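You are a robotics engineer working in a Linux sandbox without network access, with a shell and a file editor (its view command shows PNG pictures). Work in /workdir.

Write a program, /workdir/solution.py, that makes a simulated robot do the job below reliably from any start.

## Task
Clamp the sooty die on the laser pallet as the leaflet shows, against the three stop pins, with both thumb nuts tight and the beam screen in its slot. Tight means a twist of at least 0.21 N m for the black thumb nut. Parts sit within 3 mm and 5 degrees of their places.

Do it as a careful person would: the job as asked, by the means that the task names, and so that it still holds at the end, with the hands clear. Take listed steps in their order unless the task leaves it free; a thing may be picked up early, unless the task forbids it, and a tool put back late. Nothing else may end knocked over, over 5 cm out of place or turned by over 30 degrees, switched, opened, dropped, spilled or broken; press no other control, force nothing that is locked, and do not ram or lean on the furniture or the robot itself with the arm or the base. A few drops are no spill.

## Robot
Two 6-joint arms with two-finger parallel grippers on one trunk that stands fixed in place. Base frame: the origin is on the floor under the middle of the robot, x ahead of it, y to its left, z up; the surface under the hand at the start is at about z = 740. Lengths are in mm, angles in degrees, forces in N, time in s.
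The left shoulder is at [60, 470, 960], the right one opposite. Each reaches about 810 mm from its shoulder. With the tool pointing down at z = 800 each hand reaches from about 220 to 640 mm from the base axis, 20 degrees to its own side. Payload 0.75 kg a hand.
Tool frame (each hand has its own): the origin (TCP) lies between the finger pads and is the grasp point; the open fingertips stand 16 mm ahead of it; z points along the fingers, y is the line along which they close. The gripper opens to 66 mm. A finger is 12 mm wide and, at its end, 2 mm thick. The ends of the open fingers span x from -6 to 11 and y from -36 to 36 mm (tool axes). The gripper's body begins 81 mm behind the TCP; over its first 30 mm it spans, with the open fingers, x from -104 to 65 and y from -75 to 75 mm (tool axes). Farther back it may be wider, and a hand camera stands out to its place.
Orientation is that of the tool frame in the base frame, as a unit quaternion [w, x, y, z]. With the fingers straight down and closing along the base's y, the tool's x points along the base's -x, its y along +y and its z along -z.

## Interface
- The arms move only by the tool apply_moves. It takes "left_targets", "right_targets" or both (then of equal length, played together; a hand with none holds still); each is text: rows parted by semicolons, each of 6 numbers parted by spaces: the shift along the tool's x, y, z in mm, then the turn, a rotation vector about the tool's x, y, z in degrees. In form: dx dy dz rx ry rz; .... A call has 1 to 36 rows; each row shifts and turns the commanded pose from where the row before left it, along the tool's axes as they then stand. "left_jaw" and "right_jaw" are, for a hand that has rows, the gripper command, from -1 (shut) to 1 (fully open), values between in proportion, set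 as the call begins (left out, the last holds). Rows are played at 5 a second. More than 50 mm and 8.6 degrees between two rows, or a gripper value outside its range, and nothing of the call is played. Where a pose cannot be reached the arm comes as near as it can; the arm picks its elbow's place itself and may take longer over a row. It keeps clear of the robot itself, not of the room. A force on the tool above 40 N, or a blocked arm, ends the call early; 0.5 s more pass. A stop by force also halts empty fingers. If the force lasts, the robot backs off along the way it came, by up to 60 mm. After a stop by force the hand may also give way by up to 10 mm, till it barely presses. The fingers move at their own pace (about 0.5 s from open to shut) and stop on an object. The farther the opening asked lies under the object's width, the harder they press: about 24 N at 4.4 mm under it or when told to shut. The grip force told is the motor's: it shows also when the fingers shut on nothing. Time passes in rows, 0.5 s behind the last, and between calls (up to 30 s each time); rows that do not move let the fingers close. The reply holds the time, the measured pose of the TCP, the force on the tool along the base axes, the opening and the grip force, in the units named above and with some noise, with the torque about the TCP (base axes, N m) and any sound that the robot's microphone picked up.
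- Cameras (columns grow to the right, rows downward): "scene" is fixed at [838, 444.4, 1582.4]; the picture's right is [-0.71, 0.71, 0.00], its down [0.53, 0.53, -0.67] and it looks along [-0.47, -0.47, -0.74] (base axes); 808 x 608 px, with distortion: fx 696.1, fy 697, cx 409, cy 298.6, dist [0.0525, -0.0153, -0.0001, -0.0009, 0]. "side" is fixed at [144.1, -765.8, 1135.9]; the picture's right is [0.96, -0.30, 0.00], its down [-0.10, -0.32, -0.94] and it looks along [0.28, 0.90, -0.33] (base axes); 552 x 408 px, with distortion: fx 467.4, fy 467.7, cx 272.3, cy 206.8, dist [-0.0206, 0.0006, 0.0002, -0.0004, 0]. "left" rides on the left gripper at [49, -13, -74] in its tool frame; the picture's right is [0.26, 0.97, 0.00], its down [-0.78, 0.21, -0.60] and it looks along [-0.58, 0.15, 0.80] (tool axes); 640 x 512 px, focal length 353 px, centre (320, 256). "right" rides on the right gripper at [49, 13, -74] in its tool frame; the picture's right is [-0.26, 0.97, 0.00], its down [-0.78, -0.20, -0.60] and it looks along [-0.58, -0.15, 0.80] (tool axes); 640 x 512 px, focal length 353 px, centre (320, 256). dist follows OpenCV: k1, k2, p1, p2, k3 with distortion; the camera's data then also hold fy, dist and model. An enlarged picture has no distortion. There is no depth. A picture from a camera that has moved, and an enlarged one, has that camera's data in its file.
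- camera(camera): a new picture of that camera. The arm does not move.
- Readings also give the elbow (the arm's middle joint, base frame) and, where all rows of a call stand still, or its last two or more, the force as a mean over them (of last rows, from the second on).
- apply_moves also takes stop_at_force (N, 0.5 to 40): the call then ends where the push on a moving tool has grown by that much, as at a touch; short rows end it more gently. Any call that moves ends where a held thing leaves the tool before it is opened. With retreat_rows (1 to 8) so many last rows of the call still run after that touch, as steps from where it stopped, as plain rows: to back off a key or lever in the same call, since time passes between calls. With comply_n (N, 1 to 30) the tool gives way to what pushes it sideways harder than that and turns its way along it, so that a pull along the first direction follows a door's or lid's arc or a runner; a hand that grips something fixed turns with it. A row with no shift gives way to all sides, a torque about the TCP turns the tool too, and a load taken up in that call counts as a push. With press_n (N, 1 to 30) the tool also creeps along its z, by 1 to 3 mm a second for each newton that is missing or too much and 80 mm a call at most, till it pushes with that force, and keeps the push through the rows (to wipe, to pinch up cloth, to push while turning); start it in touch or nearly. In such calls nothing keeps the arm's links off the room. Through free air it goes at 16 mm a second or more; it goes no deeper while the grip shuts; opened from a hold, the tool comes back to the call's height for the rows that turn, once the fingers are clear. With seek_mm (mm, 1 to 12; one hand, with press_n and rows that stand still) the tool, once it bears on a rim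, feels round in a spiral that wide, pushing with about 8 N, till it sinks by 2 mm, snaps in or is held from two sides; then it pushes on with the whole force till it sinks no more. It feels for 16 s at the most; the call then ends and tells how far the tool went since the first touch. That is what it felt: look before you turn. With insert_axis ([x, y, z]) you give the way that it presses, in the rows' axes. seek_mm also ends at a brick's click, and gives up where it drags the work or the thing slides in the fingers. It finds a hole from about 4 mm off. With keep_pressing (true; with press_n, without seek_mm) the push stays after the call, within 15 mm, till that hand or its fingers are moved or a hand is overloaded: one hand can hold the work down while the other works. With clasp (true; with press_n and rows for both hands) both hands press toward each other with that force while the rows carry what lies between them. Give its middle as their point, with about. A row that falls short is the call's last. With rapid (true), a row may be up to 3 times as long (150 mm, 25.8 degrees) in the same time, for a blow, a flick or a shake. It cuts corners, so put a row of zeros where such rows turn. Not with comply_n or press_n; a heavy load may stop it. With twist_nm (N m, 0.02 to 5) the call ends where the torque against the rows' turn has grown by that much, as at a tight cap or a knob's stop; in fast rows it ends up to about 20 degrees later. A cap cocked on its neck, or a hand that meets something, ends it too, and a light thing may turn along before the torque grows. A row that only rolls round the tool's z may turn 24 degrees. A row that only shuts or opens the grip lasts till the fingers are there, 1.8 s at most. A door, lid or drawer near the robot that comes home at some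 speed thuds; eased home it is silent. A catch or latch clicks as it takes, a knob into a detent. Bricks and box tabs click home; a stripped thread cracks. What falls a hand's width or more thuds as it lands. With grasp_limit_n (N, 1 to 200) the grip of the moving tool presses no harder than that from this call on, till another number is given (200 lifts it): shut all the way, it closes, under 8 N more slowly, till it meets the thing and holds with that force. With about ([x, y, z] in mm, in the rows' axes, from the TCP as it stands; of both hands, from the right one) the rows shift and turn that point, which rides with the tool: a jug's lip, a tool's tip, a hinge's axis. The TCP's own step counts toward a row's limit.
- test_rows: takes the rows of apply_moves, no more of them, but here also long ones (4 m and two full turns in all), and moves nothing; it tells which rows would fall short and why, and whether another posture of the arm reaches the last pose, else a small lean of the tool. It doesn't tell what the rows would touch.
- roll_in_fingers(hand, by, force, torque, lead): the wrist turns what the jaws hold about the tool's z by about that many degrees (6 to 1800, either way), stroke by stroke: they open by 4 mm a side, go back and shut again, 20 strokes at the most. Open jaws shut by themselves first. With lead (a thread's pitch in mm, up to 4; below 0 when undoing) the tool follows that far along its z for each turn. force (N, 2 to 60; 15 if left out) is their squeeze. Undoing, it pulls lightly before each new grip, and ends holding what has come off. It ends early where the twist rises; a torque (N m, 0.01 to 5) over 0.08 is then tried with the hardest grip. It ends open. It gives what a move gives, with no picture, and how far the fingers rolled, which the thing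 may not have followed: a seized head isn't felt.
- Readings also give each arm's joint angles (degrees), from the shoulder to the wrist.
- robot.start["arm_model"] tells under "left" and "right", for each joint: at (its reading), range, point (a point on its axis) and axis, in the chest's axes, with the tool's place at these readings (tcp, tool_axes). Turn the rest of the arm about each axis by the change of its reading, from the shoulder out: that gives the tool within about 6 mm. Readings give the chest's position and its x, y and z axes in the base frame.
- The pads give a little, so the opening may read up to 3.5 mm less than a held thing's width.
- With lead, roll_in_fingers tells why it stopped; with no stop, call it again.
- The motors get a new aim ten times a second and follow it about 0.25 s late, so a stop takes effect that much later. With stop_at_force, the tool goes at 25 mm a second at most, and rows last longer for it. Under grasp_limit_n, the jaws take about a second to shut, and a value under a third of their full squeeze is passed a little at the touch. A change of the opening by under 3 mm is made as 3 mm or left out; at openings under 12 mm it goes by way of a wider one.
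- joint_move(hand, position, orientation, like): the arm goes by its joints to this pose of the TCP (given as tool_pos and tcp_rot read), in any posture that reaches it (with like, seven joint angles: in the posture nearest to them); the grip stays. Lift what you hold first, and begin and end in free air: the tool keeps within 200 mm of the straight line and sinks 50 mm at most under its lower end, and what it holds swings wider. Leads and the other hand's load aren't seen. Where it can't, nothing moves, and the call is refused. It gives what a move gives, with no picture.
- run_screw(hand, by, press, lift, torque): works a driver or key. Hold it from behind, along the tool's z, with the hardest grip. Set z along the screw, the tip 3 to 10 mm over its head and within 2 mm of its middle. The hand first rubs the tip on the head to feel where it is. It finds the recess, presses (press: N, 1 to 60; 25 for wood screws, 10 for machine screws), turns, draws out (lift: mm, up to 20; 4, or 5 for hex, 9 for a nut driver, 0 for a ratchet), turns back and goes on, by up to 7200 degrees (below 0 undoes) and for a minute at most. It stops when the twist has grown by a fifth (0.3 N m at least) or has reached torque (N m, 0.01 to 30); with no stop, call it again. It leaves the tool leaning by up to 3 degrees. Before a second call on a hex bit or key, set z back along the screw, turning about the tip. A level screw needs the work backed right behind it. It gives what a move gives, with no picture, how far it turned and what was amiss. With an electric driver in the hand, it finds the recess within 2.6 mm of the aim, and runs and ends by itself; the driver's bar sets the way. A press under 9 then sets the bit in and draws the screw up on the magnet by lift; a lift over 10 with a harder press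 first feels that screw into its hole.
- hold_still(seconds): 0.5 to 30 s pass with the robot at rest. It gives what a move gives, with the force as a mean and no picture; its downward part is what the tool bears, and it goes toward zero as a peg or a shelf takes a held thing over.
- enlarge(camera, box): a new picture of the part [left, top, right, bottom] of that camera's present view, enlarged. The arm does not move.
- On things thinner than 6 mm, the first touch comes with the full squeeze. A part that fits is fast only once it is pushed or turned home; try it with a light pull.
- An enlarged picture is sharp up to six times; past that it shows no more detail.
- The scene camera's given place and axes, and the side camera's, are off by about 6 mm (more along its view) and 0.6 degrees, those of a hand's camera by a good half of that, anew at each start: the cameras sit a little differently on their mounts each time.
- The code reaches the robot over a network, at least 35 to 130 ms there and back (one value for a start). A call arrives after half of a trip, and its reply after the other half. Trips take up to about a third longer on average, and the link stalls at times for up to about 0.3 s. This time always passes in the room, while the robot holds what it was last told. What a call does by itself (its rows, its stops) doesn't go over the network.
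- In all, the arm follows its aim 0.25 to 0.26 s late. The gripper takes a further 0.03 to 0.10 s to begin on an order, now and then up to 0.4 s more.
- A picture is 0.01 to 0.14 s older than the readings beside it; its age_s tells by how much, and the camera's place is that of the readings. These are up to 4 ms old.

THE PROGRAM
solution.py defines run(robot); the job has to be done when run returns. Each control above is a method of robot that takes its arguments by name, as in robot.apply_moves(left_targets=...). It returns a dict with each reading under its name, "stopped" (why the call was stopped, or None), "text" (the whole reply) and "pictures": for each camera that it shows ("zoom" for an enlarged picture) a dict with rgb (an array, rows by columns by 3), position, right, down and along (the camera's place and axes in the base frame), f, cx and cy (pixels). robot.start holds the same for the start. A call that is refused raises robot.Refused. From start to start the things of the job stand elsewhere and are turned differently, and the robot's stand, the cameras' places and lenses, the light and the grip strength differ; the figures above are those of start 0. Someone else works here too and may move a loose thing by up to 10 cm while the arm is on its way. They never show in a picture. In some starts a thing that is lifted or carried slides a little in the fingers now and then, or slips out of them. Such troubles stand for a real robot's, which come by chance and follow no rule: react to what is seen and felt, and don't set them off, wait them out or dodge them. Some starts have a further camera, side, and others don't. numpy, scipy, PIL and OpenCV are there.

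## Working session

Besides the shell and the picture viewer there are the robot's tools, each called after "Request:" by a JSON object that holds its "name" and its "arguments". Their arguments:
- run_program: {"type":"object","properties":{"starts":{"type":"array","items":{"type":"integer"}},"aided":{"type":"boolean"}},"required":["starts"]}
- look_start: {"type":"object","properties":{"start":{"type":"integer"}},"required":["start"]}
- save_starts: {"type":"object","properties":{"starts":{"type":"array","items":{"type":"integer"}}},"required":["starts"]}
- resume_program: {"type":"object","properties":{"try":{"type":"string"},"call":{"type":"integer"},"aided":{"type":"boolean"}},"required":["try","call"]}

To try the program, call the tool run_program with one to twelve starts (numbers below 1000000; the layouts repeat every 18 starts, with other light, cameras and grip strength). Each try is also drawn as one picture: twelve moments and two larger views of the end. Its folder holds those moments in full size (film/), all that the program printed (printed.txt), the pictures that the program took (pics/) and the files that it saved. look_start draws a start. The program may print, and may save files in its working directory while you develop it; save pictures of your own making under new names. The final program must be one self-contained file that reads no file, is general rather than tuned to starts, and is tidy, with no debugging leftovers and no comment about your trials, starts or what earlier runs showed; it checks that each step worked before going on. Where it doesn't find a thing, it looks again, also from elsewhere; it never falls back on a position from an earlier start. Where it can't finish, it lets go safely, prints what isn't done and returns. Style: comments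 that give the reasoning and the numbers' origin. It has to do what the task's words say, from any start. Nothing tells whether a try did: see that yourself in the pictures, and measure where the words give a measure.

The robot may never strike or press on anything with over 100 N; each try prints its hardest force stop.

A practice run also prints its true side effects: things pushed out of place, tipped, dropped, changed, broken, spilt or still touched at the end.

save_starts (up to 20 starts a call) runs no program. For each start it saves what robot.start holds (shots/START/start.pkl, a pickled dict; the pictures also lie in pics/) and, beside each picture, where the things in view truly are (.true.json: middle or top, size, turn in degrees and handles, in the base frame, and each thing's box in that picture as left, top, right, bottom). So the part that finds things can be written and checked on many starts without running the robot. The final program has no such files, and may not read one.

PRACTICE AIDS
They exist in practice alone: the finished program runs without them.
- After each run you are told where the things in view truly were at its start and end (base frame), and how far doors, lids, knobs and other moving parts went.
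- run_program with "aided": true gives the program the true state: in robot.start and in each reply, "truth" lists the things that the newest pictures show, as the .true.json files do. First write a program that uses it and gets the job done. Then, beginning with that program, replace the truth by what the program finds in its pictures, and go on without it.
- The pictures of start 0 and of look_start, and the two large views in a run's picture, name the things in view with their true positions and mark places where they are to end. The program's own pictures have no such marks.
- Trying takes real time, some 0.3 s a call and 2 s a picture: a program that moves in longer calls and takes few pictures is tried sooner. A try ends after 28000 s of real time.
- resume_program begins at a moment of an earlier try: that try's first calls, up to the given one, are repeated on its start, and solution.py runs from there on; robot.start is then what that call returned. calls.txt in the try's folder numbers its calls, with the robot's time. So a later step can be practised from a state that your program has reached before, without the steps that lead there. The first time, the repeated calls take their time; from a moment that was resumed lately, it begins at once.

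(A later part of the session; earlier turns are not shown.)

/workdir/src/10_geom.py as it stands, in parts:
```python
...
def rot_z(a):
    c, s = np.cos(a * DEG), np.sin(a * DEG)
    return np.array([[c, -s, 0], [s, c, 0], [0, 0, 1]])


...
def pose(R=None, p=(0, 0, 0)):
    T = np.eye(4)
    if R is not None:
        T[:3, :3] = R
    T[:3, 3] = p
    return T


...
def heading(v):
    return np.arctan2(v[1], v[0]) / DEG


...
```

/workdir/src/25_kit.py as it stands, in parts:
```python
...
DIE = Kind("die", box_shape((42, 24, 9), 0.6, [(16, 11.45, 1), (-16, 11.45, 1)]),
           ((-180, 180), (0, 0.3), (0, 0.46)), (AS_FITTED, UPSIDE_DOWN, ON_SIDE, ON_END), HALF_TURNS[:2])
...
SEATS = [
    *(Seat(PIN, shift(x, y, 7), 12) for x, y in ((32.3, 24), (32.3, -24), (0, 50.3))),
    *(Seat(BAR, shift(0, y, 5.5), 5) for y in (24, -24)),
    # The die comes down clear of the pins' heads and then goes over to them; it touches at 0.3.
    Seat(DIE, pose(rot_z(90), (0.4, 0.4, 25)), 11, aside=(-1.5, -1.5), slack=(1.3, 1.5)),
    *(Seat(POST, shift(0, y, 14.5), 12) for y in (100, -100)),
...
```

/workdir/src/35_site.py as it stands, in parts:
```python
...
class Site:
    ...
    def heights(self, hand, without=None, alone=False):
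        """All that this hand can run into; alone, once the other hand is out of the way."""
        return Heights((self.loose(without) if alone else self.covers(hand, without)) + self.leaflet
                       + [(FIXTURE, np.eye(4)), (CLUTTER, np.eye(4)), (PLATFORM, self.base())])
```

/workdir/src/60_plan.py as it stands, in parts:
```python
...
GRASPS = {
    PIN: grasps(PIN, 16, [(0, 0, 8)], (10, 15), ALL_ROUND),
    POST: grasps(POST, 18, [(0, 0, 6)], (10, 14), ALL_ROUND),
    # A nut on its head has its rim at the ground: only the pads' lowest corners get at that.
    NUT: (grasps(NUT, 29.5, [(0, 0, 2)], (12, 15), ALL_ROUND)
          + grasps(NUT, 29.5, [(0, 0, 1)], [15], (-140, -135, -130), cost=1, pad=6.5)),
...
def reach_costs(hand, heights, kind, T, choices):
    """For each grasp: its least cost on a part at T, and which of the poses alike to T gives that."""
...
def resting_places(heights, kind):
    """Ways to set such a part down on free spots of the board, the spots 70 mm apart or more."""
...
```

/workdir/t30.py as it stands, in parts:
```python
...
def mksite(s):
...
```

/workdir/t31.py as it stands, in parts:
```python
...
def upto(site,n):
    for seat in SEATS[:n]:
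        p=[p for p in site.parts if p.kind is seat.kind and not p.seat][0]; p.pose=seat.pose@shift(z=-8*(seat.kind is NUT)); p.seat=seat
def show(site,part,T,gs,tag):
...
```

```bash
cd /workdir; cat > t34.py <<'E'
exec(open('t31.py').read().split("if __name__=='__main__':\n  for s in (3,4)")[0])
import sys
site,P=mksite(int(sys.argv[1])); upto(site,5); part=[p for p in site.parts if p.kind is DIE][0]
maps=[site.heights(h,part,True) for h in site.hands]
for T in resting_places(maps[0],DIE):
    if T[2,2]>.9 and -200<T[1,3]<130: print(T[:3,3],round(heading(T[:3,0])),[reach_costs(h,m,DIE,T,GRASPS[DIE][:12])[0].round(1).min() for h,m in zip(site.hands,maps)])
print([reach_costs(h,m,DIE,SEATS[5].pose,GRASPS[DIE][:12])[0].round(1) for h,m in zip(site.hands,maps)])
print([(p.kind.name,p.pose[:3,3].round()) for p in site.parts if not p.seat])
show(site,part,pose(rot_z(90),(-100,10,-11)),GRASPS[DIE][:6],'st')
E
python t34.py 12 | cut -c1-200
```

```text
[ -40.   -160.    -11.18] 0 [np.float64(inf), np.float64(0.5)]
[ -40.   -180.    -11.18] 30 [np.float64(inf), np.float64(0.0)]
[ -40.   -180.    -11.18] 60 [np.float64(inf), np.float64(0.0)]
[ -40.   -190.    -11.18] 90 [np.float64(inf), np.float64(0.0)]
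[-100.      0.    -11.18] 90 [np.float64(2.5), np.float64(4.7)]
[ -40.   -190.    -11.18] 120 [np.float64(inf), np.float64(0.0)]
[ -40.   -180.    -11.18] 150 [np.float64(inf), np.float64(0.0)]
[array([inf, inf, inf, inf, 3.1, 7.1, inf, inf, inf, inf, 1.1, 4.3]), array([inf, inf, inf, inf, inf, inf, inf, inf, inf, inf, inf, inf])]
[('beam screen', array([  48., -228.,   15.])), ('thumb nut', array([-157.,   -4.,  -12.])), ('thumb nut', array([-114.,   85.,  -12.])), ('heel post', array([-46., 304.,   6.])), ('heel post', array(
st left lean 10 [-1.  0. -3.] q [ 47.  50.  68.   8.  55. 133.] st 0.0 0.0 room [10.88] [ 2. -0. -5. -9.] [64. 61. 41.]
st left lean 0 [ 0.  0. -3.] q [ 49.  55.  56.  -0.  69. 139.] st 0.0 0.0 room [2.5] [ 3.  1. -5. -8.] [56. 56. 47.]
st left lean 0 [ 0.  0. -3.] q [ 50.  57.  53.   0.  70. -40.] st 0.0 0.0 room [2.5] [ 3.  1. -5. -8.] [56. 56. 46.]
st left lean 10 [ 1.  0. -3.] q [ 52.  64.  39.  -6.  85. 143.] st 2.3 2.5 room [10.88] [ 2. -0. -5. -9.] [51. 51. 51.]
st left lean 10 [ 1.  0. -3.] q [ 48.  51.  66.   8.  56. -47.] st 0.0 0.0 room [10.88] [ 2. -0. -5. -9.] [60. 60. 41.]
st left lean 20 [ 1.  0. -3.] q [ 45.  47.  75.  20.  45. -58.] st 0.0 0.0 room [13.14] [ 2. -2. -7. -9.] [46. 46. -4.]
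st left lean 30 [ 2.  0. -3.] q [ 42.  45.  83.  38.  37. -76.] st 0.0 0.0 room [13.29] [ 1. -3. -9. -9.] [ 30.  30. -14.]
st left lean 40 [ 2.  0. -2.] q [ 39.  45.  89.  61.  35. -99.] st 0.0 0.0 room [inf] [ -3.  -5. -11. -11.] [ 13.  13. -26.]
st right lean 20 [ 1.  0. -3.] q [ 51.  60.  50.  15.  56. -46.] st 0.0 0.0 room [11.14] [ 2. -2. -7. -9.] [46. 46. 43.]
st right lean 30 [ 2.  0. -3.] q [ 48.  55.  62.  29.  43. -60.] st 0.0 0.0 room [11.29] [ 1. -3. -9. -9.] [30. 30.  8.]
st right lean 40 [ 2.  0. -2.] q [ 46.  53.  71.  50.  36. -80.] st 0.0 0.0 room [inf] [ -3.  -5. -11. -11.] [ 13.  13. -26.]
```

```bash
cd /workdir; cat mk.sh; wc -l src/*; cat src/00_head.py src/01_note.py src/10_geom.py src/20_view.py
```

```text
#!/bin/bash
cat src/*.py $1 > solution.py
    9 src/00_head.py
   17 src/01_note.py
  235 src/10_geom.py
  292 src/20_view.py
  187 src/25_kit.py
  117 src/30_chain.py
  157 src/35_site.py
  173 src/40_arm.py
  127 src/45_hand.py
   85 src/50_find.py
  196 src/60_plan.py
  269 src/70_work.py
  156 src/80_job.py
 2020 total
import copy
import functools
import itertools

import cv2
import numpy as np
from scipy.spatial import ConvexHull
from scipy.spatial.transform import Rotation

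import time as _time
np.set_printoptions(precision=2, suppress=True, linewidth=200)
_T0 = _time.time()
cv2.setNumThreads(1)
def note(*a):
    with open('notes.txt', 'a') as f:
        print('%5.0f %4.0f' % (_time.time() - _T0, _time.process_time()), *[('%.2f' % x if isinstance(x, (float, np.floating)) else x) for x in a], file=f)
def snap(name, view, items, others=()):
    im = view.rgb[:, :, ::-1].copy()
    for sh, T in items:
        pts, n = visible_edges(view, sh, T, others)
        if len(pts):
            px = view.project(pts); o, _ = edge_peaks(view, px, n, 3)
            for u, g in zip(px, np.abs(o).min(1) < 1):
                cv2.circle(im, tuple(np.rint(u).astype(int).tolist()), 1, (0, 255, 0) if g else (255, 0, 255), -1)
    snap.n = getattr(snap, 'n', 0) + 1
    cv2.imwrite('s%03d_%s.jpg' % (snap.n, name.replace(' ', '_')), im); note('snap', snap.n, name)
# ---------------------------------------------------------------------------
# Poses. Lengths are in mm, angles in degrees; a pose is a 4 x 4 matrix.
# ---------------------------------------------------------------------------

DEG = np.pi / 180
UP = np.array([0.0, 0.0, 1.0])


def rot_x(a):
    c, s = np.cos(a * DEG), np.sin(a * DEG)
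    return np.array([[1, 0, 0], [0, c, -s], [0, s, c]])


def rot_y(a):
    c, s = np.cos(a * DEG), np.sin(a * DEG)
    return np.array([[c, 0, s], [0, 1, 0], [-s, 0, c]])


def rot_z(a):
    c, s = np.cos(a * DEG), np.sin(a * DEG)
    return np.array([[c, -s, 0], [s, c, 0], [0, 0, 1]])


def rot_vec(v):
    return cv2.Rodrigues(np.asarray(v, float) * DEG)[0]


def vec_rot(R):
    return Rotation.from_matrix(R).as_rotvec() / DEG


def pose(R=None, p=(0, 0, 0)):
    T = np.eye(4)
    if R is not None:
        T[:3, :3] = R
    T[:3, 3] = p
    return T


def shift(x=0.0, y=0.0, z=0.0):
    return pose(None, (x, y, z))


def inv(T):
    return pose(T[:3, :3].T, -T[:3, :3].T @ T[:3, 3])


def apply(T, points):
    """The points moved by the pose T; with a stack of poses, by each of them."""
    if T.ndim > 2:
        return points @ np.swapaxes(T[..., :3, :3], -1, -2) + T[..., None, :3, 3]
    return np.asarray(points, float) @ T[:3, :3].T + T[:3, 3]


def step_between(A, B):
    """The shift and the rotation vector, in A's axes, that lead from A to B."""
    d = inv(A) @ B
    return np.r_[d[:3, 3], vec_rot(d[:3, :3])]


def stepped(A, step):
    return A @ pose(rot_vec(step[3:]), step[:3])


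def turned_about(R, point):
    return pose(R, point - R @ point)


def norm(v):
    return np.sqrt(np.einsum("...i,...i", v, v, dtype=float))


def unit(v):
    return np.asarray(v, float) / np.maximum(norm(v), 1e-9)[..., None]


def angle_between(a, b):
    return np.arccos(np.clip(unit(a) @ unit(b), -1, 1)) / DEG


def pointing_down(azimuth, tilt=0.0, roll=0.0):
    """A tool that leans out towards azimuth by tilt; at roll 0 its camera looks that way too."""
    return rot_z(azimuth) @ rot_y(-tilt) @ rot_z(roll) @ rot_y(180)


def heading(v):
    return np.arctan2(v[1], v[0]) / DEG


def wrap(a, period=360):
    return (a + period / 2) % period - period / 2


def shortest_turn(a, b):
    """The least rotation that takes the direction a to the direction b."""
    axis = np.cross(a, b)
    if norm(axis) < 1e-8:
        axis = np.cross(a, (0.6, 0.48, 0.64))
    return rot_vec(unit(axis) * angle_between(a, b))


# ---------------------------------------------------------------------------
# Shapes: convex solids, which hide things and can be hit, and the edges that
# a camera can see on them.
# ---------------------------------------------------------------------------

class Solid:
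    """A convex body, kept as the planes n.x <= d and a ball round it."""

    def __init__(self, corners):
        corners = np.asarray(corners, float)
        planes = np.unique(ConvexHull(corners).equations.round(5), axis=0)
        self.n, self.d = planes[:, :3], -planes[:, 3]
        self.corners = corners
        self.middle = (corners.min(0) + corners.max(0)) / 2
        self.radius = norm(corners - self.middle).max()

    def distance(self, points):
        """Signed distance; near corners it errs on the small, safe side."""
        return (points @ self.n.T - self.d).max(-1)

    def skin(self, spacing):
        """The corners, and points about that far apart all over the faces."""
        points = []
        for triangle in self.corners[ConvexHull(self.corners).simplices]:
            n = int(2 * norm(triangle - np.roll(triangle, 1, 0)).max() / spacing) + 1
            points.append(np.array([(i, j, n - i - j) for i in range(n + 1) for j in range(n + 1 - i)]) @ triangle / n)
        points = np.vstack(points)
        return np.vstack([self.corners, points[np.unique(np.rint(points / spacing), axis=0, return_index=True)[1]]])

    def hides(self, points, eye, grow):
        """Which points lie in or behind the body, grown by so many mm, as seen from eye."""
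        ray, to_middle = points - eye, self.middle - eye
        reach = self.radius + 2 * max(grow, 0)
        hidden = ray @ to_middle > norm(ray) * np.sqrt(max(to_middle @ to_middle - reach ** 2, 0))
        hidden |= to_middle @ to_middle < reach ** 2
        if hidden.any():
            rate = self.n @ ray[hidden].T
            rate[rate == 0] = 1e-9
            t = (self.d + grow - self.n @ eye)[:, None] / rate
            hidden[hidden] = np.where(rate < 0, t, 0).max(0, initial=0) < np.where(rate > 0, t, 1).min(0, initial=1)
        return hidden


def box_corners(low, high):
    return np.array(list(itertools.product(*zip(low, high))), float)


class Shape:
    def __init__(self, pitch=1.0):
        self.pitch = pitch      # spacing of the edge points
        self.solids = []
        self.walls = []         # round walls, whose outline depends on the view
        self.edges = np.zeros((0, 4, 3))   # point, tangent, normals of both faces

    def _add(self, *columns):
        self.edges = np.vstack([self.edges, np.stack(np.broadcast_arrays(*columns), 1)])

    def line(self, a, b, face_a=UP, face_b=UP):
        a, b = np.array(a, float), np.array(b, float)
        n = max(int(norm(b - a) / self.pitch), 2)
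        u = np.linspace(0, 1, n + 2)[1:-1, None]
        self._add(a + u * (b - a), unit(b - a), np.array(face_a, float), np.array(face_b, float))
        return self

    def circle(self, centre, radius, face_a=(0, 1), face_b=(0, 1)):
        """The faces' normals are given as (outward, upward)."""
        a = np.linspace(0, 2 * np.pi, max(int(7 * radius / min(self.pitch, 1)), 16), endpoint=False)
        out = np.c_[np.cos(a), np.sin(a), 0 * a]
        self._add(centre + radius * out, np.cross(UP, out),
                  face_a[0] * out + face_a[1] * UP, face_b[0] * out + face_b[1] * UP)
        return self

    def rectangle(self, low, high, z):
        c = [(low[0], low[1], z), (high[0], low[1], z), (high[0], high[1], z), (low[0], high[1], z)]
        for i in range(4):
            self.line(c[i - 1], c[i])
        return self

    def block(self, low, high):
        self.solids.append(Solid(box_corners(low, high)))
        return self

    def box(self, low, high, rounding=0.0):
        """A box and its twelve edges. A rounded edge is seen 0.3 of its radius inside."""
        ends, axes = np.array([low, high], float), np.eye(3)
        for k in range(3):
            i, j = (k + 1) % 3, (k + 2) % 3
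            for u, v in itertools.product((0, 1), repeat=2):
                a, b = ends.copy()
                a[i] = b[i] = ends[u, i] - (2 * u - 1) * 0.3 * rounding
                a[j] = b[j] = ends[v, j] - (2 * v - 1) * 0.3 * rounding
                self.line(a, b, axes[i] * (2 * u - 1), axes[j] * (2 * v - 1))
        return self.block(ends[0] + 0.3 * rounding, ends[1] - 0.3 * rounding)

    def lathe(self, profile, at=(0, 0, 0)):
        """A convex body of revolution; profile is its (radius, z) from the foot up."""
        profile, at = np.array(profile, float), np.array(at, float)
        slope = unit(np.diff(profile, axis=0))
        faces = [(0, -1)] + [(dz, -dr) for dr, dz in slope] + [(0, 1)]
        for k, (r, z) in enumerate(profile):
            self.circle(at + z * UP, r, faces[k], faces[k + 1])
        for (r0, z0), (r1, z1) in zip(profile, profile[1:]):
            if r0 == r1:
                self.walls.append((at, r0, z0, z1))
        a = np.linspace(0, 2 * np.pi, 16, endpoint=False)
        self.solids.append(Solid(np.vstack([at + np.c_[r * np.cos(a), r * np.sin(a), 0 * a + z]
                                            for r, z in profile])))
        return self

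    def hides(self, points, eye, grow):
        hidden = np.zeros(len(points), bool)
        for solid in self.solids:
            hidden |= solid.hides(points, eye, grow)
        return hidden

    def distance(self, points):
        return np.min([solid.distance(points) for solid in self.solids], axis=0)

    def outline(self, eye):
        """The edge points that are seen from eye, and their tangents, in the shape's frame."""
        sight = unit(eye - self.edges[:, 0])
        facing = np.maximum(*np.einsum("ni,nfi->fn", sight, self.edges[:, 2:]))
        points, tangents = [self.edges[facing > 0.05, 0]], [self.edges[facing > 0.05, 1]]
        for at, r, z0, z1 in self.walls:
            off = (eye - at)[:2]
            if norm(off) > 1.5 * r:
                z = np.linspace(z0, z1, int((z1 - z0) / min(self.pitch, 1)) + 3)[1:-1]
                for side in (-1, 1):
                    a = np.arctan2(off[1], off[0]) + side * np.arccos(r / norm(off))
                    points.append(at + np.c_[0 * z + r * np.cos(a), 0 * z + r * np.sin(a), z])
                    tangents.append(np.tile(UP, (len(z), 1)))
        points, tangents = np.vstack(points), np.vstack(tangents)
        seen = ~self.hides(points, eye, -0.12)
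        return points[seen], tangents[seen]
# ---------------------------------------------------------------------------
# Pictures, and the fit of a shape's edges to them.
# ---------------------------------------------------------------------------

class View:
    """A picture without distortion, the camera's pose, and the fingers in front of it."""

    def __init__(self, picture, camera=None):
        rgb = np.asarray(picture["rgb"], np.uint8)
        self.f, self.centre = float(picture["f"]), np.array([picture["cx"], picture["cy"]], float)
        if picture.get("dist") is not None:
            K = np.array([[self.f, 0, self.centre[0]], [0, self.f, self.centre[1]], [0, 0, 1]])
            lens = K.copy()
            lens[1, 1] = picture.get("fy", self.f)
            rgb = cv2.undistort(rgb, lens, np.asarray(picture["dist"], float), None, K)
        self.rgb = rgb
        self.size = np.array(rgb.shape[1::-1])
        self.smooth = cv2.GaussianBlur(rgb.astype(np.float32), (0, 0), 0.7)
        axes = np.array([picture["right"], picture["down"], picture["along"]], float).T
        self.stated = pose(Rotation.from_matrix(axes).as_matrix(), picture["position"])
        self.camera = self.stated if camera is None else camera
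        self.fingers = []       # (shape, pose in the camera's frame)
        self._edges = {}

    def project(self, points):
        p = apply(inv(self.camera), points)
        return p[..., :2] / np.maximum(p[..., 2:], 1e-3) * self.f + self.centre - PIXEL_MIDDLE

    def rays(self, pixels):
        p = (np.asarray(pixels, float) + PIXEL_MIDDLE - self.centre) / self.f
        return np.concatenate([p, np.ones(p.shape[:-1] + (1,))], -1) @ self.camera[:3, :3].T

    def on_level(self, pixels, z):
        rays, eye = self.rays(pixels), self.camera[:3, 3]
        return eye + rays * ((z - eye[2]) / np.minimum(rays[..., 2:], -1e-3))

    def inside(self, pixels, margin=2):
        return ((pixels >= margin) & (pixels < self.size - 1 - margin)).all(-1)

    def sees(self, points, others=(), grow=1.0):
        """Which points are in the picture, hidden neither by the fingers nor by the others."""
        points = np.atleast_2d(points)
        seen = self.inside(self.project(points), 3)
        covers = [(s, self.camera @ T, 1.0) for s, T in self.fingers] + [(s, T, grow) for s, T in others]
        for shape, T, extra in covers:
            if seen.any():
                back = inv(T)
                seen[seen] = ~shape.hides(apply(back, points[seen]), apply(back, self.camera[:3, 3]), extra)
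        return seen

    def scale(self, point):
        """Pixels to the millimetre at a world point."""
        return self.f / max(apply(inv(self.camera), point)[2], 1)

    def cover(self, things):
        """A mask of the pixels in which these (shape, world pose) lie."""
        mask = np.zeros(self.rgb.shape[:2], np.uint8)
        for shape, T in things:
            for solid in shape.solids:
                corners = apply(T, solid.corners)
                if apply(inv(self.camera), corners)[:, 2].max() > 0:
                    pixels = np.clip(self.project(corners), -2e4, 2e4).astype(np.int32)
                    cv2.fillConvexPoly(mask, cv2.convexHull(pixels), 1)
        return mask > 0

    def clear(self):
        """The pixels that the fingers leave free."""
        return ~self.cover([(shape, self.camera @ T) for shape, T in self.fingers])

    def without(self, things):
        """The same picture, with the pixels of these things left out of searches."""
        view = copy.copy(self)
        view.clear, view._edges = self.clear & ~self.cover(things), {}
        return view

    def hsv(self):
        return cv2.cvtColor(self.smooth / 255, cv2.COLOR_RGB2HSV)

    def edges(self, blur):
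        """For each of WAYS directions, how clearly each pixel lies on an edge across it: 0 to 1."""
        if blur not in self._edges:
            soft = cv2.GaussianBlur(self.smooth, (0, 0), blur)
            gx, gy = (cv2.Sobel(soft, cv2.CV_32F, i, 1 - i, scale=blur * 2.5 / 8) for i in (1, 0))
            xx, xy, yy = (cv2.transform(g, np.full((1, 3), 1 / 3)) for g in (gx * gx, gx * gy, gy * gy))
            total = xx + yy + 1e-6
            strength = 255 * total / (total + 12.0 ** 2) * self.clear      # a step of 12 grey levels counts half
            strength[[0, -1]] = strength[:, [0, -1]] = 0
            cos, sin = (xx - yy) / (2 * total), xy / total
            self._edges[blur] = np.array([
                (np.square(np.square(cv2.addWeighted(cos, np.cos(2 * a), sin, np.sin(2 * a), 0.5))) * strength)
                .astype(np.uint8) for a in np.arange(WAYS) * np.pi / WAYS])
        return self._edges[blur]

    def index(self, points, shifts=None):
        """Where in the flattened picture the points fall, or the points moved by each of the shifts."""
        p = apply(inv(self.camera), points).astype(np.float32)
        x, y, z = p[..., 0], p[..., 1], p[..., 2]
        if shifts is not None:
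            s = (shifts @ self.camera[:3, :3]).astype(np.float32)
            x, y, z = x + s[:, :1], y + s[:, 1:2], z + s[:, 2:]
        scale = np.float32(self.f) / np.maximum(z, 1)
        column, row = (np.clip(v * scale + np.float32(c), 0, n - 1).astype(np.int32)
                       for v, c, n in zip((x, y), self.centre, self.size))
        return row * np.int32(self.size[0]) + column

    def colours(self, pixels):
        pixels = np.asarray(pixels, np.float32)
        flat = pixels.reshape(len(pixels), -1, 2)
        found = cv2.remap(self.smooth, flat, None, cv2.INTER_LINEAR, borderMode=cv2.BORDER_REPLICATE)
        return found.reshape(pixels.shape[:-1] + (3,))


PIXEL_MIDDLE = 0.5      # cx and cy count from the picture's corner, arrays from a pixel's middle
WAYS = 16
FAINT_EDGE = 2.0        # grey levels a pixel; the cameras' grain stays under it


def visible_edges(view, shape, T, others=(), spacing=3.0):
    """Edge points of the shape at T, about spacing pixels apart, and their normals in the picture.

    With others=None, points count even where they are hidden or outside the picture.
    """
    points, tangents = shape.outline(apply(inv(T), view.camera[:3, 3]))
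    points, tangents = apply(T, points), tangents @ T[:3, :3].T
    pixels = view.project(points)
    along = view.project(points + 0.05 * tangents) - pixels
    stretch = norm(along) / 0.05 * min(shape.pitch, 1.5)
    keep = np.diff(np.floor(np.r_[0, np.cumsum(np.minimum(stretch / spacing, 1))])) > 0
    if keep.any() and others is not None:
        keep[keep] = view.sees(points[keep], others)
    return points[keep], unit(along[keep])[:, ::-1] * (1, -1)


def pixel_jacobian(view, points, pivot):
    """Pixels per mm and per degree of a small motion about the pivot pose, along its axes."""
    p = apply(inv(view.camera), points)
    lens = np.zeros((len(p), 2, 3))
    lens[:, 0, 0] = lens[:, 1, 1] = view.f / p[:, 2]
    lens[:, :, 2] = -view.f * p[:, :2] / p[:, 2:] ** 2
    axes = pivot[:3, :3].T
    motion = np.concatenate([np.broadcast_to(axes, (len(p), 3, 3)),
                             np.cross(axes, (points - pivot[:3, 3])[:, None]) * DEG], 1)
    return lens @ view.camera[:3, :3].T @ motion.transpose(0, 2, 1)


def edge_peaks(view, pixels, normals, reach):
    """Along each normal: the offsets of the colour steps found there, and their steepness."""
    s = np.arange(-reach - 2, reach + 3, dtype=float)
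    tangents = normals[:, ::-1] * (-1, 1)
    grid = (pixels[:, None, None] + s[None, :, None, None] * normals[:, None, None]
            + np.array([-1.3, 0, 1.3])[None, None, :, None] * tangents[:, None, None])
    profile = view.colours(grid).mean(2)
    steep = norm(profile[:, 2:] - profile[:, :-2]) / (2 * np.sqrt(3))
    a, b, c = steep[:, :-2], steep[:, 1:-1], steep[:, 2:]
    peak = (b > a) & (b >= c) & (b > FAINT_EDGE)
    offsets = s[2:-2] + 0.5 * (a - c) / np.minimum(a - 2 * b + c, -1e-6)
    return np.where(peak, offsets, 1e3), np.where(peak, b, 0)


class Fit:
    """The result of a fit: the pose, the share of edge points that lie on edges, their number."""

    def __init__(self, T, share=0.0, count=0, spread=None):
        self.pose, self.share, self.count = T, share, count
        self.spread = np.eye(6) * 1e4 if spread is None else spread
        self.merit = count - 0.5 * (count / max(share, 1e-9) - count)      # hits less half the misses
        # True poses have 0.7 to 1 of their edge points on edges, false ones under 0.4.
        self.good = share > 0.55 and count > 40


def fit_edges(views, shape, T, doubt, others=(), pivot=None, reaches=(8, 4, 2), anchor=None):
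    """Move the shape from T until its edges lie on the pictures' edges.

    doubt is the standard deviation of the pose anchor (T if left out), along and about the
    axes of the pose pivot (the anchor itself if left out); it holds what the pictures leave open.
    """
    anchor = T if anchor is None else anchor
    pivot = anchor if pivot is None else pivot
    prior = np.diag(np.asarray(doubt, float) ** -2.0)
    to_anchor = inv(pivot) @ anchor
    result = Fit(T)
    for reach in reaches:
        frame = T @ inv(to_anchor)
        away = step_between(pivot, frame)
        rows, offsets, weights = [], [], []
        for view in views:
            points, normals = visible_edges(view, shape, T, others)
            if len(points):
                o, steep = edge_peaks(view, view.project(points), normals, int(reach) + 1)
                rows.append(np.einsum("ni,nij->nj", normals, pixel_jacobian(view, points, frame)))
                offsets.append(o)
                weights.append(steep / (steep + 3 * FAINT_EDGE))
        if sum(map(len, rows)) < 8:
            return Fit(T)
        J, offsets, weights = np.vstack(rows), np.vstack(offsets), np.vstack(weights)
        x = np.zeros(6)
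        for width in np.geomspace(reach * 0.7, max(reach * 0.25, 0.6), 7):
            # Each point is drawn to the steps near it, softly at first and then only to the nearest.
            miss = offsets - (J @ x)[:, None]
            pull = weights * np.exp(-0.5 * np.minimum((miss / width) ** 2, 60))
            total = pull.sum(1)
            aim = (pull * miss).sum(1) / np.maximum(total, 1e-9)
            # Neighbouring points err together: about eight of them count as one.
            w = total / (total + 0.15) / (8 * max(width, 0.5) ** 2)
            information = J.T @ (J * w[:, None]) + prior
            x += np.linalg.solve(information, J.T @ (w * aim) - prior @ (away + x))
        T = stepped(frame, x) @ to_anchor
        on_edge = np.abs(offsets - (J @ x)[:, None]).min(1) < 1.0
        result = Fit(T, on_edge.mean(), int(on_edge.sum()), np.linalg.inv(information))
    return result


def edge_score(view, index, normals, blur):
    """How well each row of pixels lies on edges across the normals: 0 to 1."""
    way = np.rint(np.arctan2(normals[:, 1], normals[:, 0]) / np.pi * WAYS).astype(np.int32) % WAYS
    return view.edges(blur).take(index + way * np.int32(view.size.prod())).sum(-1) / (255 * len(normals))


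def search_edges(view, shape, T, doubt, others=(), pivot=None, tries=4):
    """Poses within the doubt of T that match the picture best, by a narrowing random search."""
    pivot = T if pivot is None else pivot
    points, normals = visible_edges(view, shape, T, others, spacing=5.0)
    if len(points) < 8:
        return [T]
    pick = np.linspace(0, len(points) - 1, min(len(points), 200)).astype(int)
    points, normals = points[pick], normals[pick]
    local = apply(inv(pivot), points)
    doubt = np.asarray(doubt, float)
    J = pixel_jacobian(view, points, pivot) * doubt
    gram = np.einsum("nij,nik->jk", J, J) / len(J)
    gains, modes = np.linalg.eigh(gram)
    gains = np.sqrt(np.maximum(gains, 1e-9))      # pixels moved by one deviation of each mode
    rng = np.random.default_rng(0)
    seeds, blur = np.zeros((1, 6)), float(np.clip(np.ceil(gains[-1] / 7), 1, 8))
    spread, number = np.ones(6) * 1.2, 4000
    while True:
        z = seeds[np.arange(number) % len(seeds)] + rng.normal(size=(number, 6)) * spread
        z[:len(seeds)] = seeds
        x = z @ modes.T * doubt
        turns = Rotation.from_rotvec(x[:, 3:] * DEG).as_matrix()
        moved = apply(pivot, local @ turns.transpose(0, 2, 1) + x[:, None, :3])
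        score = edge_score(view, view.index(moved), normals, blur) - 0.004 * (z * z).sum(1)
        best = []
        rest = np.argsort(-score)[:400]
        while len(rest) and len(best) < 12:
            best.append(rest[0])
            rest = rest[norm((z[rest] - z[rest[0]]) * gains) > 1.5 * blur]
        seeds = z[best]
        if blur == 1 and number < 4000:
            return [stepped(pivot, x[k]) @ inv(pivot) @ T for k in best[:tries]]
        spread, number = np.minimum(1.2 * blur / gains, 0.7), 1800
        blur = max(float(np.floor(blur * 0.65)), 1.0)


def locate(views, shape, T, doubt, others=(), pivot=None, tries=3):
    """Search round T in the first view, then fit in all of them; the best fit wins."""
    fits = [fit_edges(views, shape, start, doubt, others, pivot, (5, 3, 2), T)
            for start in [T] + search_edges(views[0], shape, T, doubt, others, pivot, tries)]
    return max(fits, key=lambda fit: fit.merit)


def grid(xs, ys, zs=(0,)):
    return np.array(list(itertools.product(xs, ys, zs)), float)


def scan(view, shape, turns, places, blur, count=60):
    """The edge score of the shape for each of the turns (rows) at each of the places (columns)."""
    scores = np.zeros((len(turns), len(places)))
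    # Within a cell of 80 mm the camera sees about the same outline.
    cells = np.unique(np.floor((places - places.min(0))[:, :2] / 80), axis=0, return_inverse=True)[1].ravel()
    for cell in np.unique(cells):
        here = places[cells == cell]
        middle = here.mean(0)
        for k, R in enumerate(turns):
            points, normals = visible_edges(view, shape, pose(R, middle), None, 2.0)
            if len(points):
                pick = np.linspace(0, len(points) - 1, count).astype(int)
                scores[k, cells == cell] = edge_score(view, view.index(points[pick], here - middle), normals[pick], blur)
    return scores


def best_poses(scores, turns, places, apart, number):
    """The best of a scan, each at least so far from the better ones, as (score, pose)."""
    best, turn = scores.max(0), scores.argmax(0)
    found = []
    while len(found) < number and best.max() > 0:
        k = best.argmax()
        found.append((best[k], pose(turns[turn[k]], places[k])))
        best[norm((places - places[k])[:, :2]) < apart] = 0
    return found
```

```bash
cd /workdir; cat src/25_kit.py src/30_chain.py
```

```text
# ---------------------------------------------------------------------------
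# The kit. The world's origin is the middle of the pallet's top; x points away
# from the robot, y to its left. Sizes are measured in the hand cameras' pictures.
# ---------------------------------------------------------------------------

BOARD_TOP, TABLE_TOP = -20.0, -32.0
STUDS = [np.array([0.0, y, 63.4]) for y in (70, -70)]      # their tips
RIBS = np.array([(-114.0, -95, -12), (-114, -228, -12)])     # the straps are kept on these
SCREEN_RAILS = pose(rot_z(90), (48, -228, 15))      # the screen's pose in them
RINGS = [(38, 173), (38, 229), (38, 285), (-28, 191), (-28, 257)]


def pallet_shape():
    shape = Shape(1.5).box((-62.5, -120, BOARD_TOP), (62.5, 120, 0))
    for hole in ((32.3, 24), (32.3, -24), (0, 50.3), (0, 100), (0, -100)):
        shape.circle(np.r_[hole, 0], 5.2)
    for y in (24, -24):
        shape.rectangle((-22.45, y - 6.55), (22.45, y + 6.55), 0)
    shape.rectangle((48.8, -60.4), (55.2, 60.4), 0)
    for stud in STUDS:
        shape.lathe([(4, 0), (4, stud[2] - 1), (3, stud[2])], stud * (1, 1, 0))
    return shape


def fixture_shape():
    """The pallet and the board under it."""
    shape = pallet_shape()
    shape.rectangle((-159, -319.5), (74.5, 319.5), BOARD_TOP - 0.5)
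    shape.block((-159, -319.5, TABLE_TOP), (74.5, 319.5, BOARD_TOP - 0.5))
    for ring in RINGS:
        shape.lathe([(9.95, BOARD_TOP), (9.95, -10)], np.r_[ring, 0]).circle(np.r_[ring, -10], 5.75)
    for x in (38.4, 51.6):      # the rails that hold the beam screen
        shape.box((x, -268.4, BOARD_TOP), (x + 6, -188.4, -4.6))
    for x, y, z in RIBS:
        shape.block((x - 11, y - 20, BOARD_TOP), (x + 11, y + 20, z - 0.3))
    return shape


def finger_shape(side):
    """One finger in the tool's frame, with the gripper shut: a wedge and the knuckle behind it."""
    sections = [(16, -1, 8.9, -0.1, 1.9), (-14, -11.4, 19.3, 2.8, 15), (-40, -21, 33, 5, 28), (-72, -21, 28, 7, 29)]
    shape = Shape()
    for pair in zip(sections, sections[1:]):
        shape.solids.append(Solid([(x, side * y, z) for z, x0, x1, y0, y1 in pair
                                   for x in (x0, x1) for y in (y0, y1)]))
    return shape


def fingertip_outline(opening):
    """The three edges of each fingertip that the hand's camera sees against the background."""
    shape, facing = Shape(0.7), unit((1, 0, -1))
    for side in (1, -1):
        for a, b in [((-1, -0.13, 16), (8.9, -0.13, 16)), ((-1, -0.13, 16), (-7.95, 1.8, -4)),
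                     ((8.9, 1.9, 16), (12.9, 10.6, -4))]:
            shape.line(*[(x, side * (opening / 2 + y), z) for x, y, z in (a, b)], facing, facing)
    return shape


PALLET, FIXTURE = pallet_shape(), fixture_shape()
FINGERS = {side: finger_shape(side) for side in (1, -1)}


LEVEL = 3.0     # degrees; a fit gives a small part's tilt to about one


def is_level(R):
    return np.abs(R[2]).max() > np.cos(LEVEL * DEG)


class Kind:
    """A kind of part. Its frame lies in its middle, z up as it is fitted, x along its length.

    colour is its ranges of hue (degrees), saturation and value; rests are the ways it can stand
    or lie, the usual one first; turns are those that leave it the same, if it isn't round.
    """

    def __init__(self, name, shape, colour, rests, turns=None):
        self.name, self.shape, self.colour, self.rests = name, shape, colour, rests
        self.round = turns is None
        self.turns = np.array([pose(R) for R in turns or [rot_z(a) for a in range(0, 360, 10)]])
        self.corners = np.vstack([solid.corners for solid in shape.solids])
        self.half = self.corners.max(0)
        self.skin = np.vstack([solid.skin(15) for solid in shape.solids])

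    def foot(self, R):
        """How far its middle is over its lowest point, turned by R."""
        return -(self.corners @ R[2]).min()

    def levelled(self, T):
        """T made level where it is so within a fit's error; a lying round part gets its y level."""
        R = T[:3, :3]
        if self.round and abs(R[2, 2]) < np.cos(LEVEL * DEG):
            return T @ pose(rot_z(heading(R[2])))
        upmost = R[:, np.abs(R[2]).argmax()]
        return pose(shortest_turn(upmost * np.sign(upmost[2]), UP) @ R, T[:3, 3]) if is_level(R) else T

    def nearest_alike(self, T, to):
        """The pose that looks the same as T and is turned least from the pose to."""
        if self.round:
            return pose(shortest_turn(to[:3, 2], T[:3, 2]) @ to[:3, :3], T[:3, 3])
        return max(T @ self.turns, key=lambda A: np.trace(A[:3, :3].T @ to[:3, :3]))

    def difference(self, A, B):
        """How far apart two poses of it are, in mm and in degrees."""
        step = step_between(A, self.nearest_alike(B, A))
        return norm(step[:3]), norm(step[3:])

    def headings(self, rest, step):
        """The rest turned about the vertical in steps of about so many degrees, none twice."""
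        alike = lambda yaw: self.difference(pose(rest), pose(rot_z(yaw) @ rest))[1] < 1
        period = 0 if alike(90) else 180 if alike(180) else 360
        return [rot_z(a) @ rest for a in np.linspace(0, period, max(round(period / step), 1), endpoint=False)]


def turned_shape(height, *profiles):
    shape = Shape(0.5)
    for profile in profiles:
        shape.lathe(profile, (0, 0, -height / 2))
    return shape


def box_shape(half, rounding, holes=()):
    shape = Shape(0.8).box(-np.array(half), half, rounding)
    for x, radius, face in holes:
        shape.circle(np.array([x, 0, face * half[2]]), radius, (0, face), (0, face))
    return shape


SHANK = [(3.6, 0), (5, 1.4), (5, 12)]
HALF_TURNS = [np.eye(3), rot_z(180), rot_x(180), rot_y(180)]
STUD_HOLE = -2.3        # where along a strap; the hole for the post's peg is 30 farther

AS_FITTED, ON_SIDE, ON_END, UPSIDE_DOWN = np.eye(3), rot_x(90), rot_y(90), rot_x(180)
LEANING = rot_y(24)     # a bar with one end on the board and the other on the table

PIN = Kind("stop pin", turned_shape(38, SHANK, [(8, 12), (8, 36.5), (6.5, 38)]),
           ((-22, 22), (0.42, 1), (0.08, 1)), (AS_FITTED, ON_SIDE, UPSIDE_DOWN))
POST = Kind("heel post", turned_shape(53, SHANK, [(9, 12), (9, 45.6), (8.6, 46)], [(3, 46), (3, 51.4), (1.4, 53)]),
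            ((-180, 180), (0, 0.6), (0, 1)), (AS_FITTED, ON_SIDE))      # a mirror: any pale colour
NUT = Kind("thumb nut", turned_shape(15, [(9, 0), (9, 4)], [(14.6, 4), (14.6, 14.4), (14, 15)])
           .circle(7.5 * UP, 4.3).circle(-7.5 * UP, 5.2, (0, -1), (0, -1)),
           ((-180, 180), (0, 0.6), (0, 0.38)), (AS_FITTED, ON_SIDE, UPSIDE_DOWN))
BAR = Kind("rest bar", box_shape((22, 6, 10.5), 0.4),
           ((26, 62), (0.55, 1), (0.12, 1)), (AS_FITTED, ON_SIDE, LEANING, ON_END), HALF_TURNS)
DIE = Kind("die", box_shape((42, 24, 9), 0.6, [(16, 11.45, 1), (-16, 11.45, 1)]),
           ((-180, 180), (0, 0.3), (0, 0.46)), (AS_FITTED, UPSIDE_DOWN, ON_SIDE, ON_END), HALF_TURNS[:2])
STRAP = Kind("strap clamp", box_shape((39, 12, 6), 0.4, [(STUD_HOLE + dx, r, face) for face in (1, -1)
                                                        for dx, r in ((0, 5), (30, 4.1))]),
             ((-165, -115), (0.3, 1), (0.05, 1)), (AS_FITTED, ON_SIDE, ON_END), HALF_TURNS[::2])
SCREEN = Kind("beam screen", box_shape((60, 3, 35), 1.1),
              ((95, 165), (0.3, 1), (0.05, 1)), (AS_FITTED, ON_SIDE), HALF_TURNS)

# In N, as the arm bears them; the small parts' weight is lost in the joints' friction.
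WEIGHTS = {DIE: 5.0, STRAP: 1.5}


class Seat:
    """Where a part is put. On its way down it can first catch on something entry mm higher.

    lead is the point of it that has to find its way in; aside is how far off it comes down.
    The task allows 3 mm and 5 degrees; slack leaves room for what a picture can be off by.
    """

    def __init__(self, kind, T, entry=0, lead=None, aside=(0, 0), slack=(2.2, 3.8)):
        self.kind, self.pose, self.entry, self.aside, self.slack = kind, T, entry, aside, slack
        self.lead = -kind.foot(T[:3, :3]) * T[2, :3] if lead is None else np.array(lead)

    def holds(self, T):
        return all(np.less(self.kind.difference(self.pose, T), self.slack))

    def __str__(self):
        return f"the {self.kind.name} at ({self.pose[0, 3]:.0f}, {self.pose[1, 3]:.0f}) on the pallet"


THREAD_START, NUT_HOME, THREAD_PITCH = 61.5, 53.6, 1.25     # heights of a nut's middle; an M8 thread

# The leaflet's steps, in its order. The nuts are tightened before the last one.
SEATS = [
    *(Seat(PIN, shift(x, y, 7), 12) for x, y in ((32.3, 24), (32.3, -24), (0, 50.3))),
    *(Seat(BAR, shift(0, y, 5.5), 5) for y in (24, -24)),
    # The die comes down clear of the pins' heads and then goes over to them; it touches at 0.3.
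    Seat(DIE, pose(rot_z(90), (0.4, 0.4, 25)), 11, aside=(-1.5, -1.5), slack=(1.3, 1.5)),
    *(Seat(POST, shift(0, y, 14.5), 12) for y in (100, -100)),
    *(Seat(STRAP, pose(rot_z(a)) @ shift(70 - STUD_HOLE, 0, 40), 29.5, (STUD_HOLE, 0, -6)) for a in (90, -90)),
    *(Seat(NUT, shift(0, y, THREAD_START), 9.5, slack=(2.2, 8)) for y in (70, -70)),
    Seat(SCREEN, pose(rot_z(90), (52, 0, 23)), 12),
]
# ---------------------------------------------------------------------------
# An arm's joints: where the readings say the tool is, and where it truly is.
# ---------------------------------------------------------------------------

# Link lengths as robot.start["arm_model"] gives them: the upper arm is cranked.
UPPER_ARM = np.array([59.55, 0.0, 300.0])
FOREARM, HAND = 300.0, 199.7
CRANK = np.arctan2(UPPER_ARM[0], UPPER_ARM[2]) / DEG


class Chain:
    """The six moving joints of one arm, and a Kalman filter for what their readings leave out.

    The filter's state is: the joints' offsets (6), the arm's stand (6), the hand's seat (6),
    the bending of shoulder and elbow (2), and a rest that holds only near the last view (6).
    The task puts the joints' errors at 2 to 6 degrees in all; the stand is at first unknown.
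    """

    DOUBT = np.r_[[2.0] * 6, 90, 90, 20, 0.7, 0.7, 8, [1.5] * 3, [0.4] * 3, 0.5, 0.5, [0.4] * 3, [0.1] * 3]
    NEAR = 30.0     # degrees of joint travel over which the rest fades

    def __init__(self, sign):
        self.sign = sign        # 1 for the right arm, -1 for the left, whose joints count mirrored
        self.shoulder = np.array([60.0, -470.0 * sign, 960.0])
        self.base = shift(-470, -40, -772)      # first guess: the pallet lies amid the hands' reach
        self.state = np.zeros(len(self.DOUBT))
        self.spread = np.diag(self.DOUBT ** 2)
        self.seen_at = np.zeros(6)

    def links(self, q):
        """The elbow, the wrist and the tool's pose, in the base frame."""
        waist = rot_z(self.sign * q[0])
        forearm = waist @ rot_y(q[1] + q[2])
        R = forearm @ rot_z(self.sign * q[3]) @ rot_y(q[4]) @ rot_z(self.sign * q[5])
        elbow = self.shoulder + waist @ rot_y(q[1]) @ UPPER_ARM
        wrist = elbow + FOREARM * forearm[:, 2]
        return elbow, wrist, pose(R, wrist + HAND * R[:, 2])

    def forward(self, q):
        return self.links(q)[2]

    def inverse(self, T):
        """The joints, elbow up, for one pose or a stack of them; out of reach the elbow is straight."""
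        w = T[..., :3, 3] - HAND * T[..., :3, 2] - self.shoulder
        upper = norm(UPPER_ARM)
        d = np.clip(norm(w), 60, upper + FOREARM - 0.01)
        waist = np.arctan2(w[..., 1], w[..., 0])
        lean = (np.arctan2(norm(w[..., :2]), w[..., 2])
                - np.arccos((upper ** 2 + d ** 2 - FOREARM ** 2) / (2 * upper * d)))
        bend = np.arccos((d ** 2 - upper ** 2 - FOREARM ** 2) / (2 * upper * FOREARM))
        forearm = Rotation.from_euler("ZY", np.stack([waist, lean + bend], -1)).as_matrix()
        M = np.swapaxes(forearm, -1, -2) @ T[..., :3, :3]
        q = np.stack([self.sign * waist, lean, bend, self.sign * np.arctan2(M[..., 1, 2], M[..., 0, 2]),
                      np.arccos(np.clip(M[..., 2, 2], -1, 1)),
                      self.sign * np.arctan2(M[..., 2, 1], -M[..., 2, 0])], -1)
        return q / DEG + np.array([0, -CRANK, CRANK, 0, 0, 0])

    def bending(self, q):
        """How far out from the shoulder and from the elbow the hand's weight hangs, in forearms."""
        levers = np.zeros(np.shape(q))
        levers[..., 2] = np.sin((q[..., 1] + q[..., 2]) * DEG)
        levers[..., 1] = np.sin((q[..., 1] + CRANK) * DEG) + levers[..., 2]
        return levers

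    def _fading(self, q):
        return np.exp(-norm(q - self.seen_at) / self.NEAR)

    def _offsets(self, q, state):
        return state[:6] + np.r_[0, state[18:20], 0, 0, 0] * self.bending(q)

    def stand(self, state=None):
        """The base frame's pose in the world, as this arm's shoulder gives it."""
        state = self.state if state is None else state
        return self.base @ shift(*state[6:9]) @ turned_about(rot_vec(state[9:12]), self.shoulder)

    def _model(self, q, state):
        return stepped(self.stand(state) @ self.forward(q + self._offsets(q, state)), state[12:18] + state[20:])

    def true_pose(self, q):
        """The tool's pose in the world at these readings."""
        return self._model(q, self.state * np.r_[np.ones(20), np.full(6, self._fading(q))])

    def joints_for(self, T):
        """The readings at which the tool truly is at the world pose T, or at each of a stack."""
        q, rest = self.seen_at, 0
        for _ in range(3 if T.ndim == 2 else 1):
            hand = stepped(np.eye(4), self.state[12:18] + rest * self.state[20:])
            bent = self.inverse(inv(self.stand()) @ T @ inv(hand))
            q = bent - self._offsets(bent - self._offsets(bent, self.state), self.state)
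            rest = self._fading(q)
        return q

    def _jacobian(self, q, state):
        T = self._model(q, state)
        return np.array([step_between(T, self._model(q, state + d)) * 100
                         for d in np.eye(len(state)) / 100]).T

    def move_on(self, q):
        """Carry the filter to the readings q. Gives the doubt of the tool's pose there."""
        keep = np.r_[np.ones(20), np.full(6, self._fading(q))]
        self.state = self.state * keep
        self.spread = self.spread * np.outer(keep, keep) + np.diag((1 - keep ** 2) * self.DOUBT ** 2)
        self.seen_at = q
        J = self._jacobian(q, self.state)
        return np.sqrt(np.diag(J @ self.spread @ J.T))

    def learn(self, T, spread):
        """Take in that the tool was seen at T, with that covariance, where the filter now stands."""
        # The readings are rounded to 0.1 mm and about 0.05 degrees.
        spread = spread + np.diag([0.1] * 3 + [0.05] * 3) ** 2
        state = self.state
        for _ in range(3):
            J = self._jacobian(self.seen_at, state)
            gain = self.spread @ J.T @ np.linalg.inv(J @ self.spread @ J.T + spread)
            miss = step_between(self._model(self.seen_at, state), T)
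            state = self.state + gain @ (miss + J @ (state - self.state))
        self.state, self.spread = state, self.spread - gain @ J @ self.spread
```

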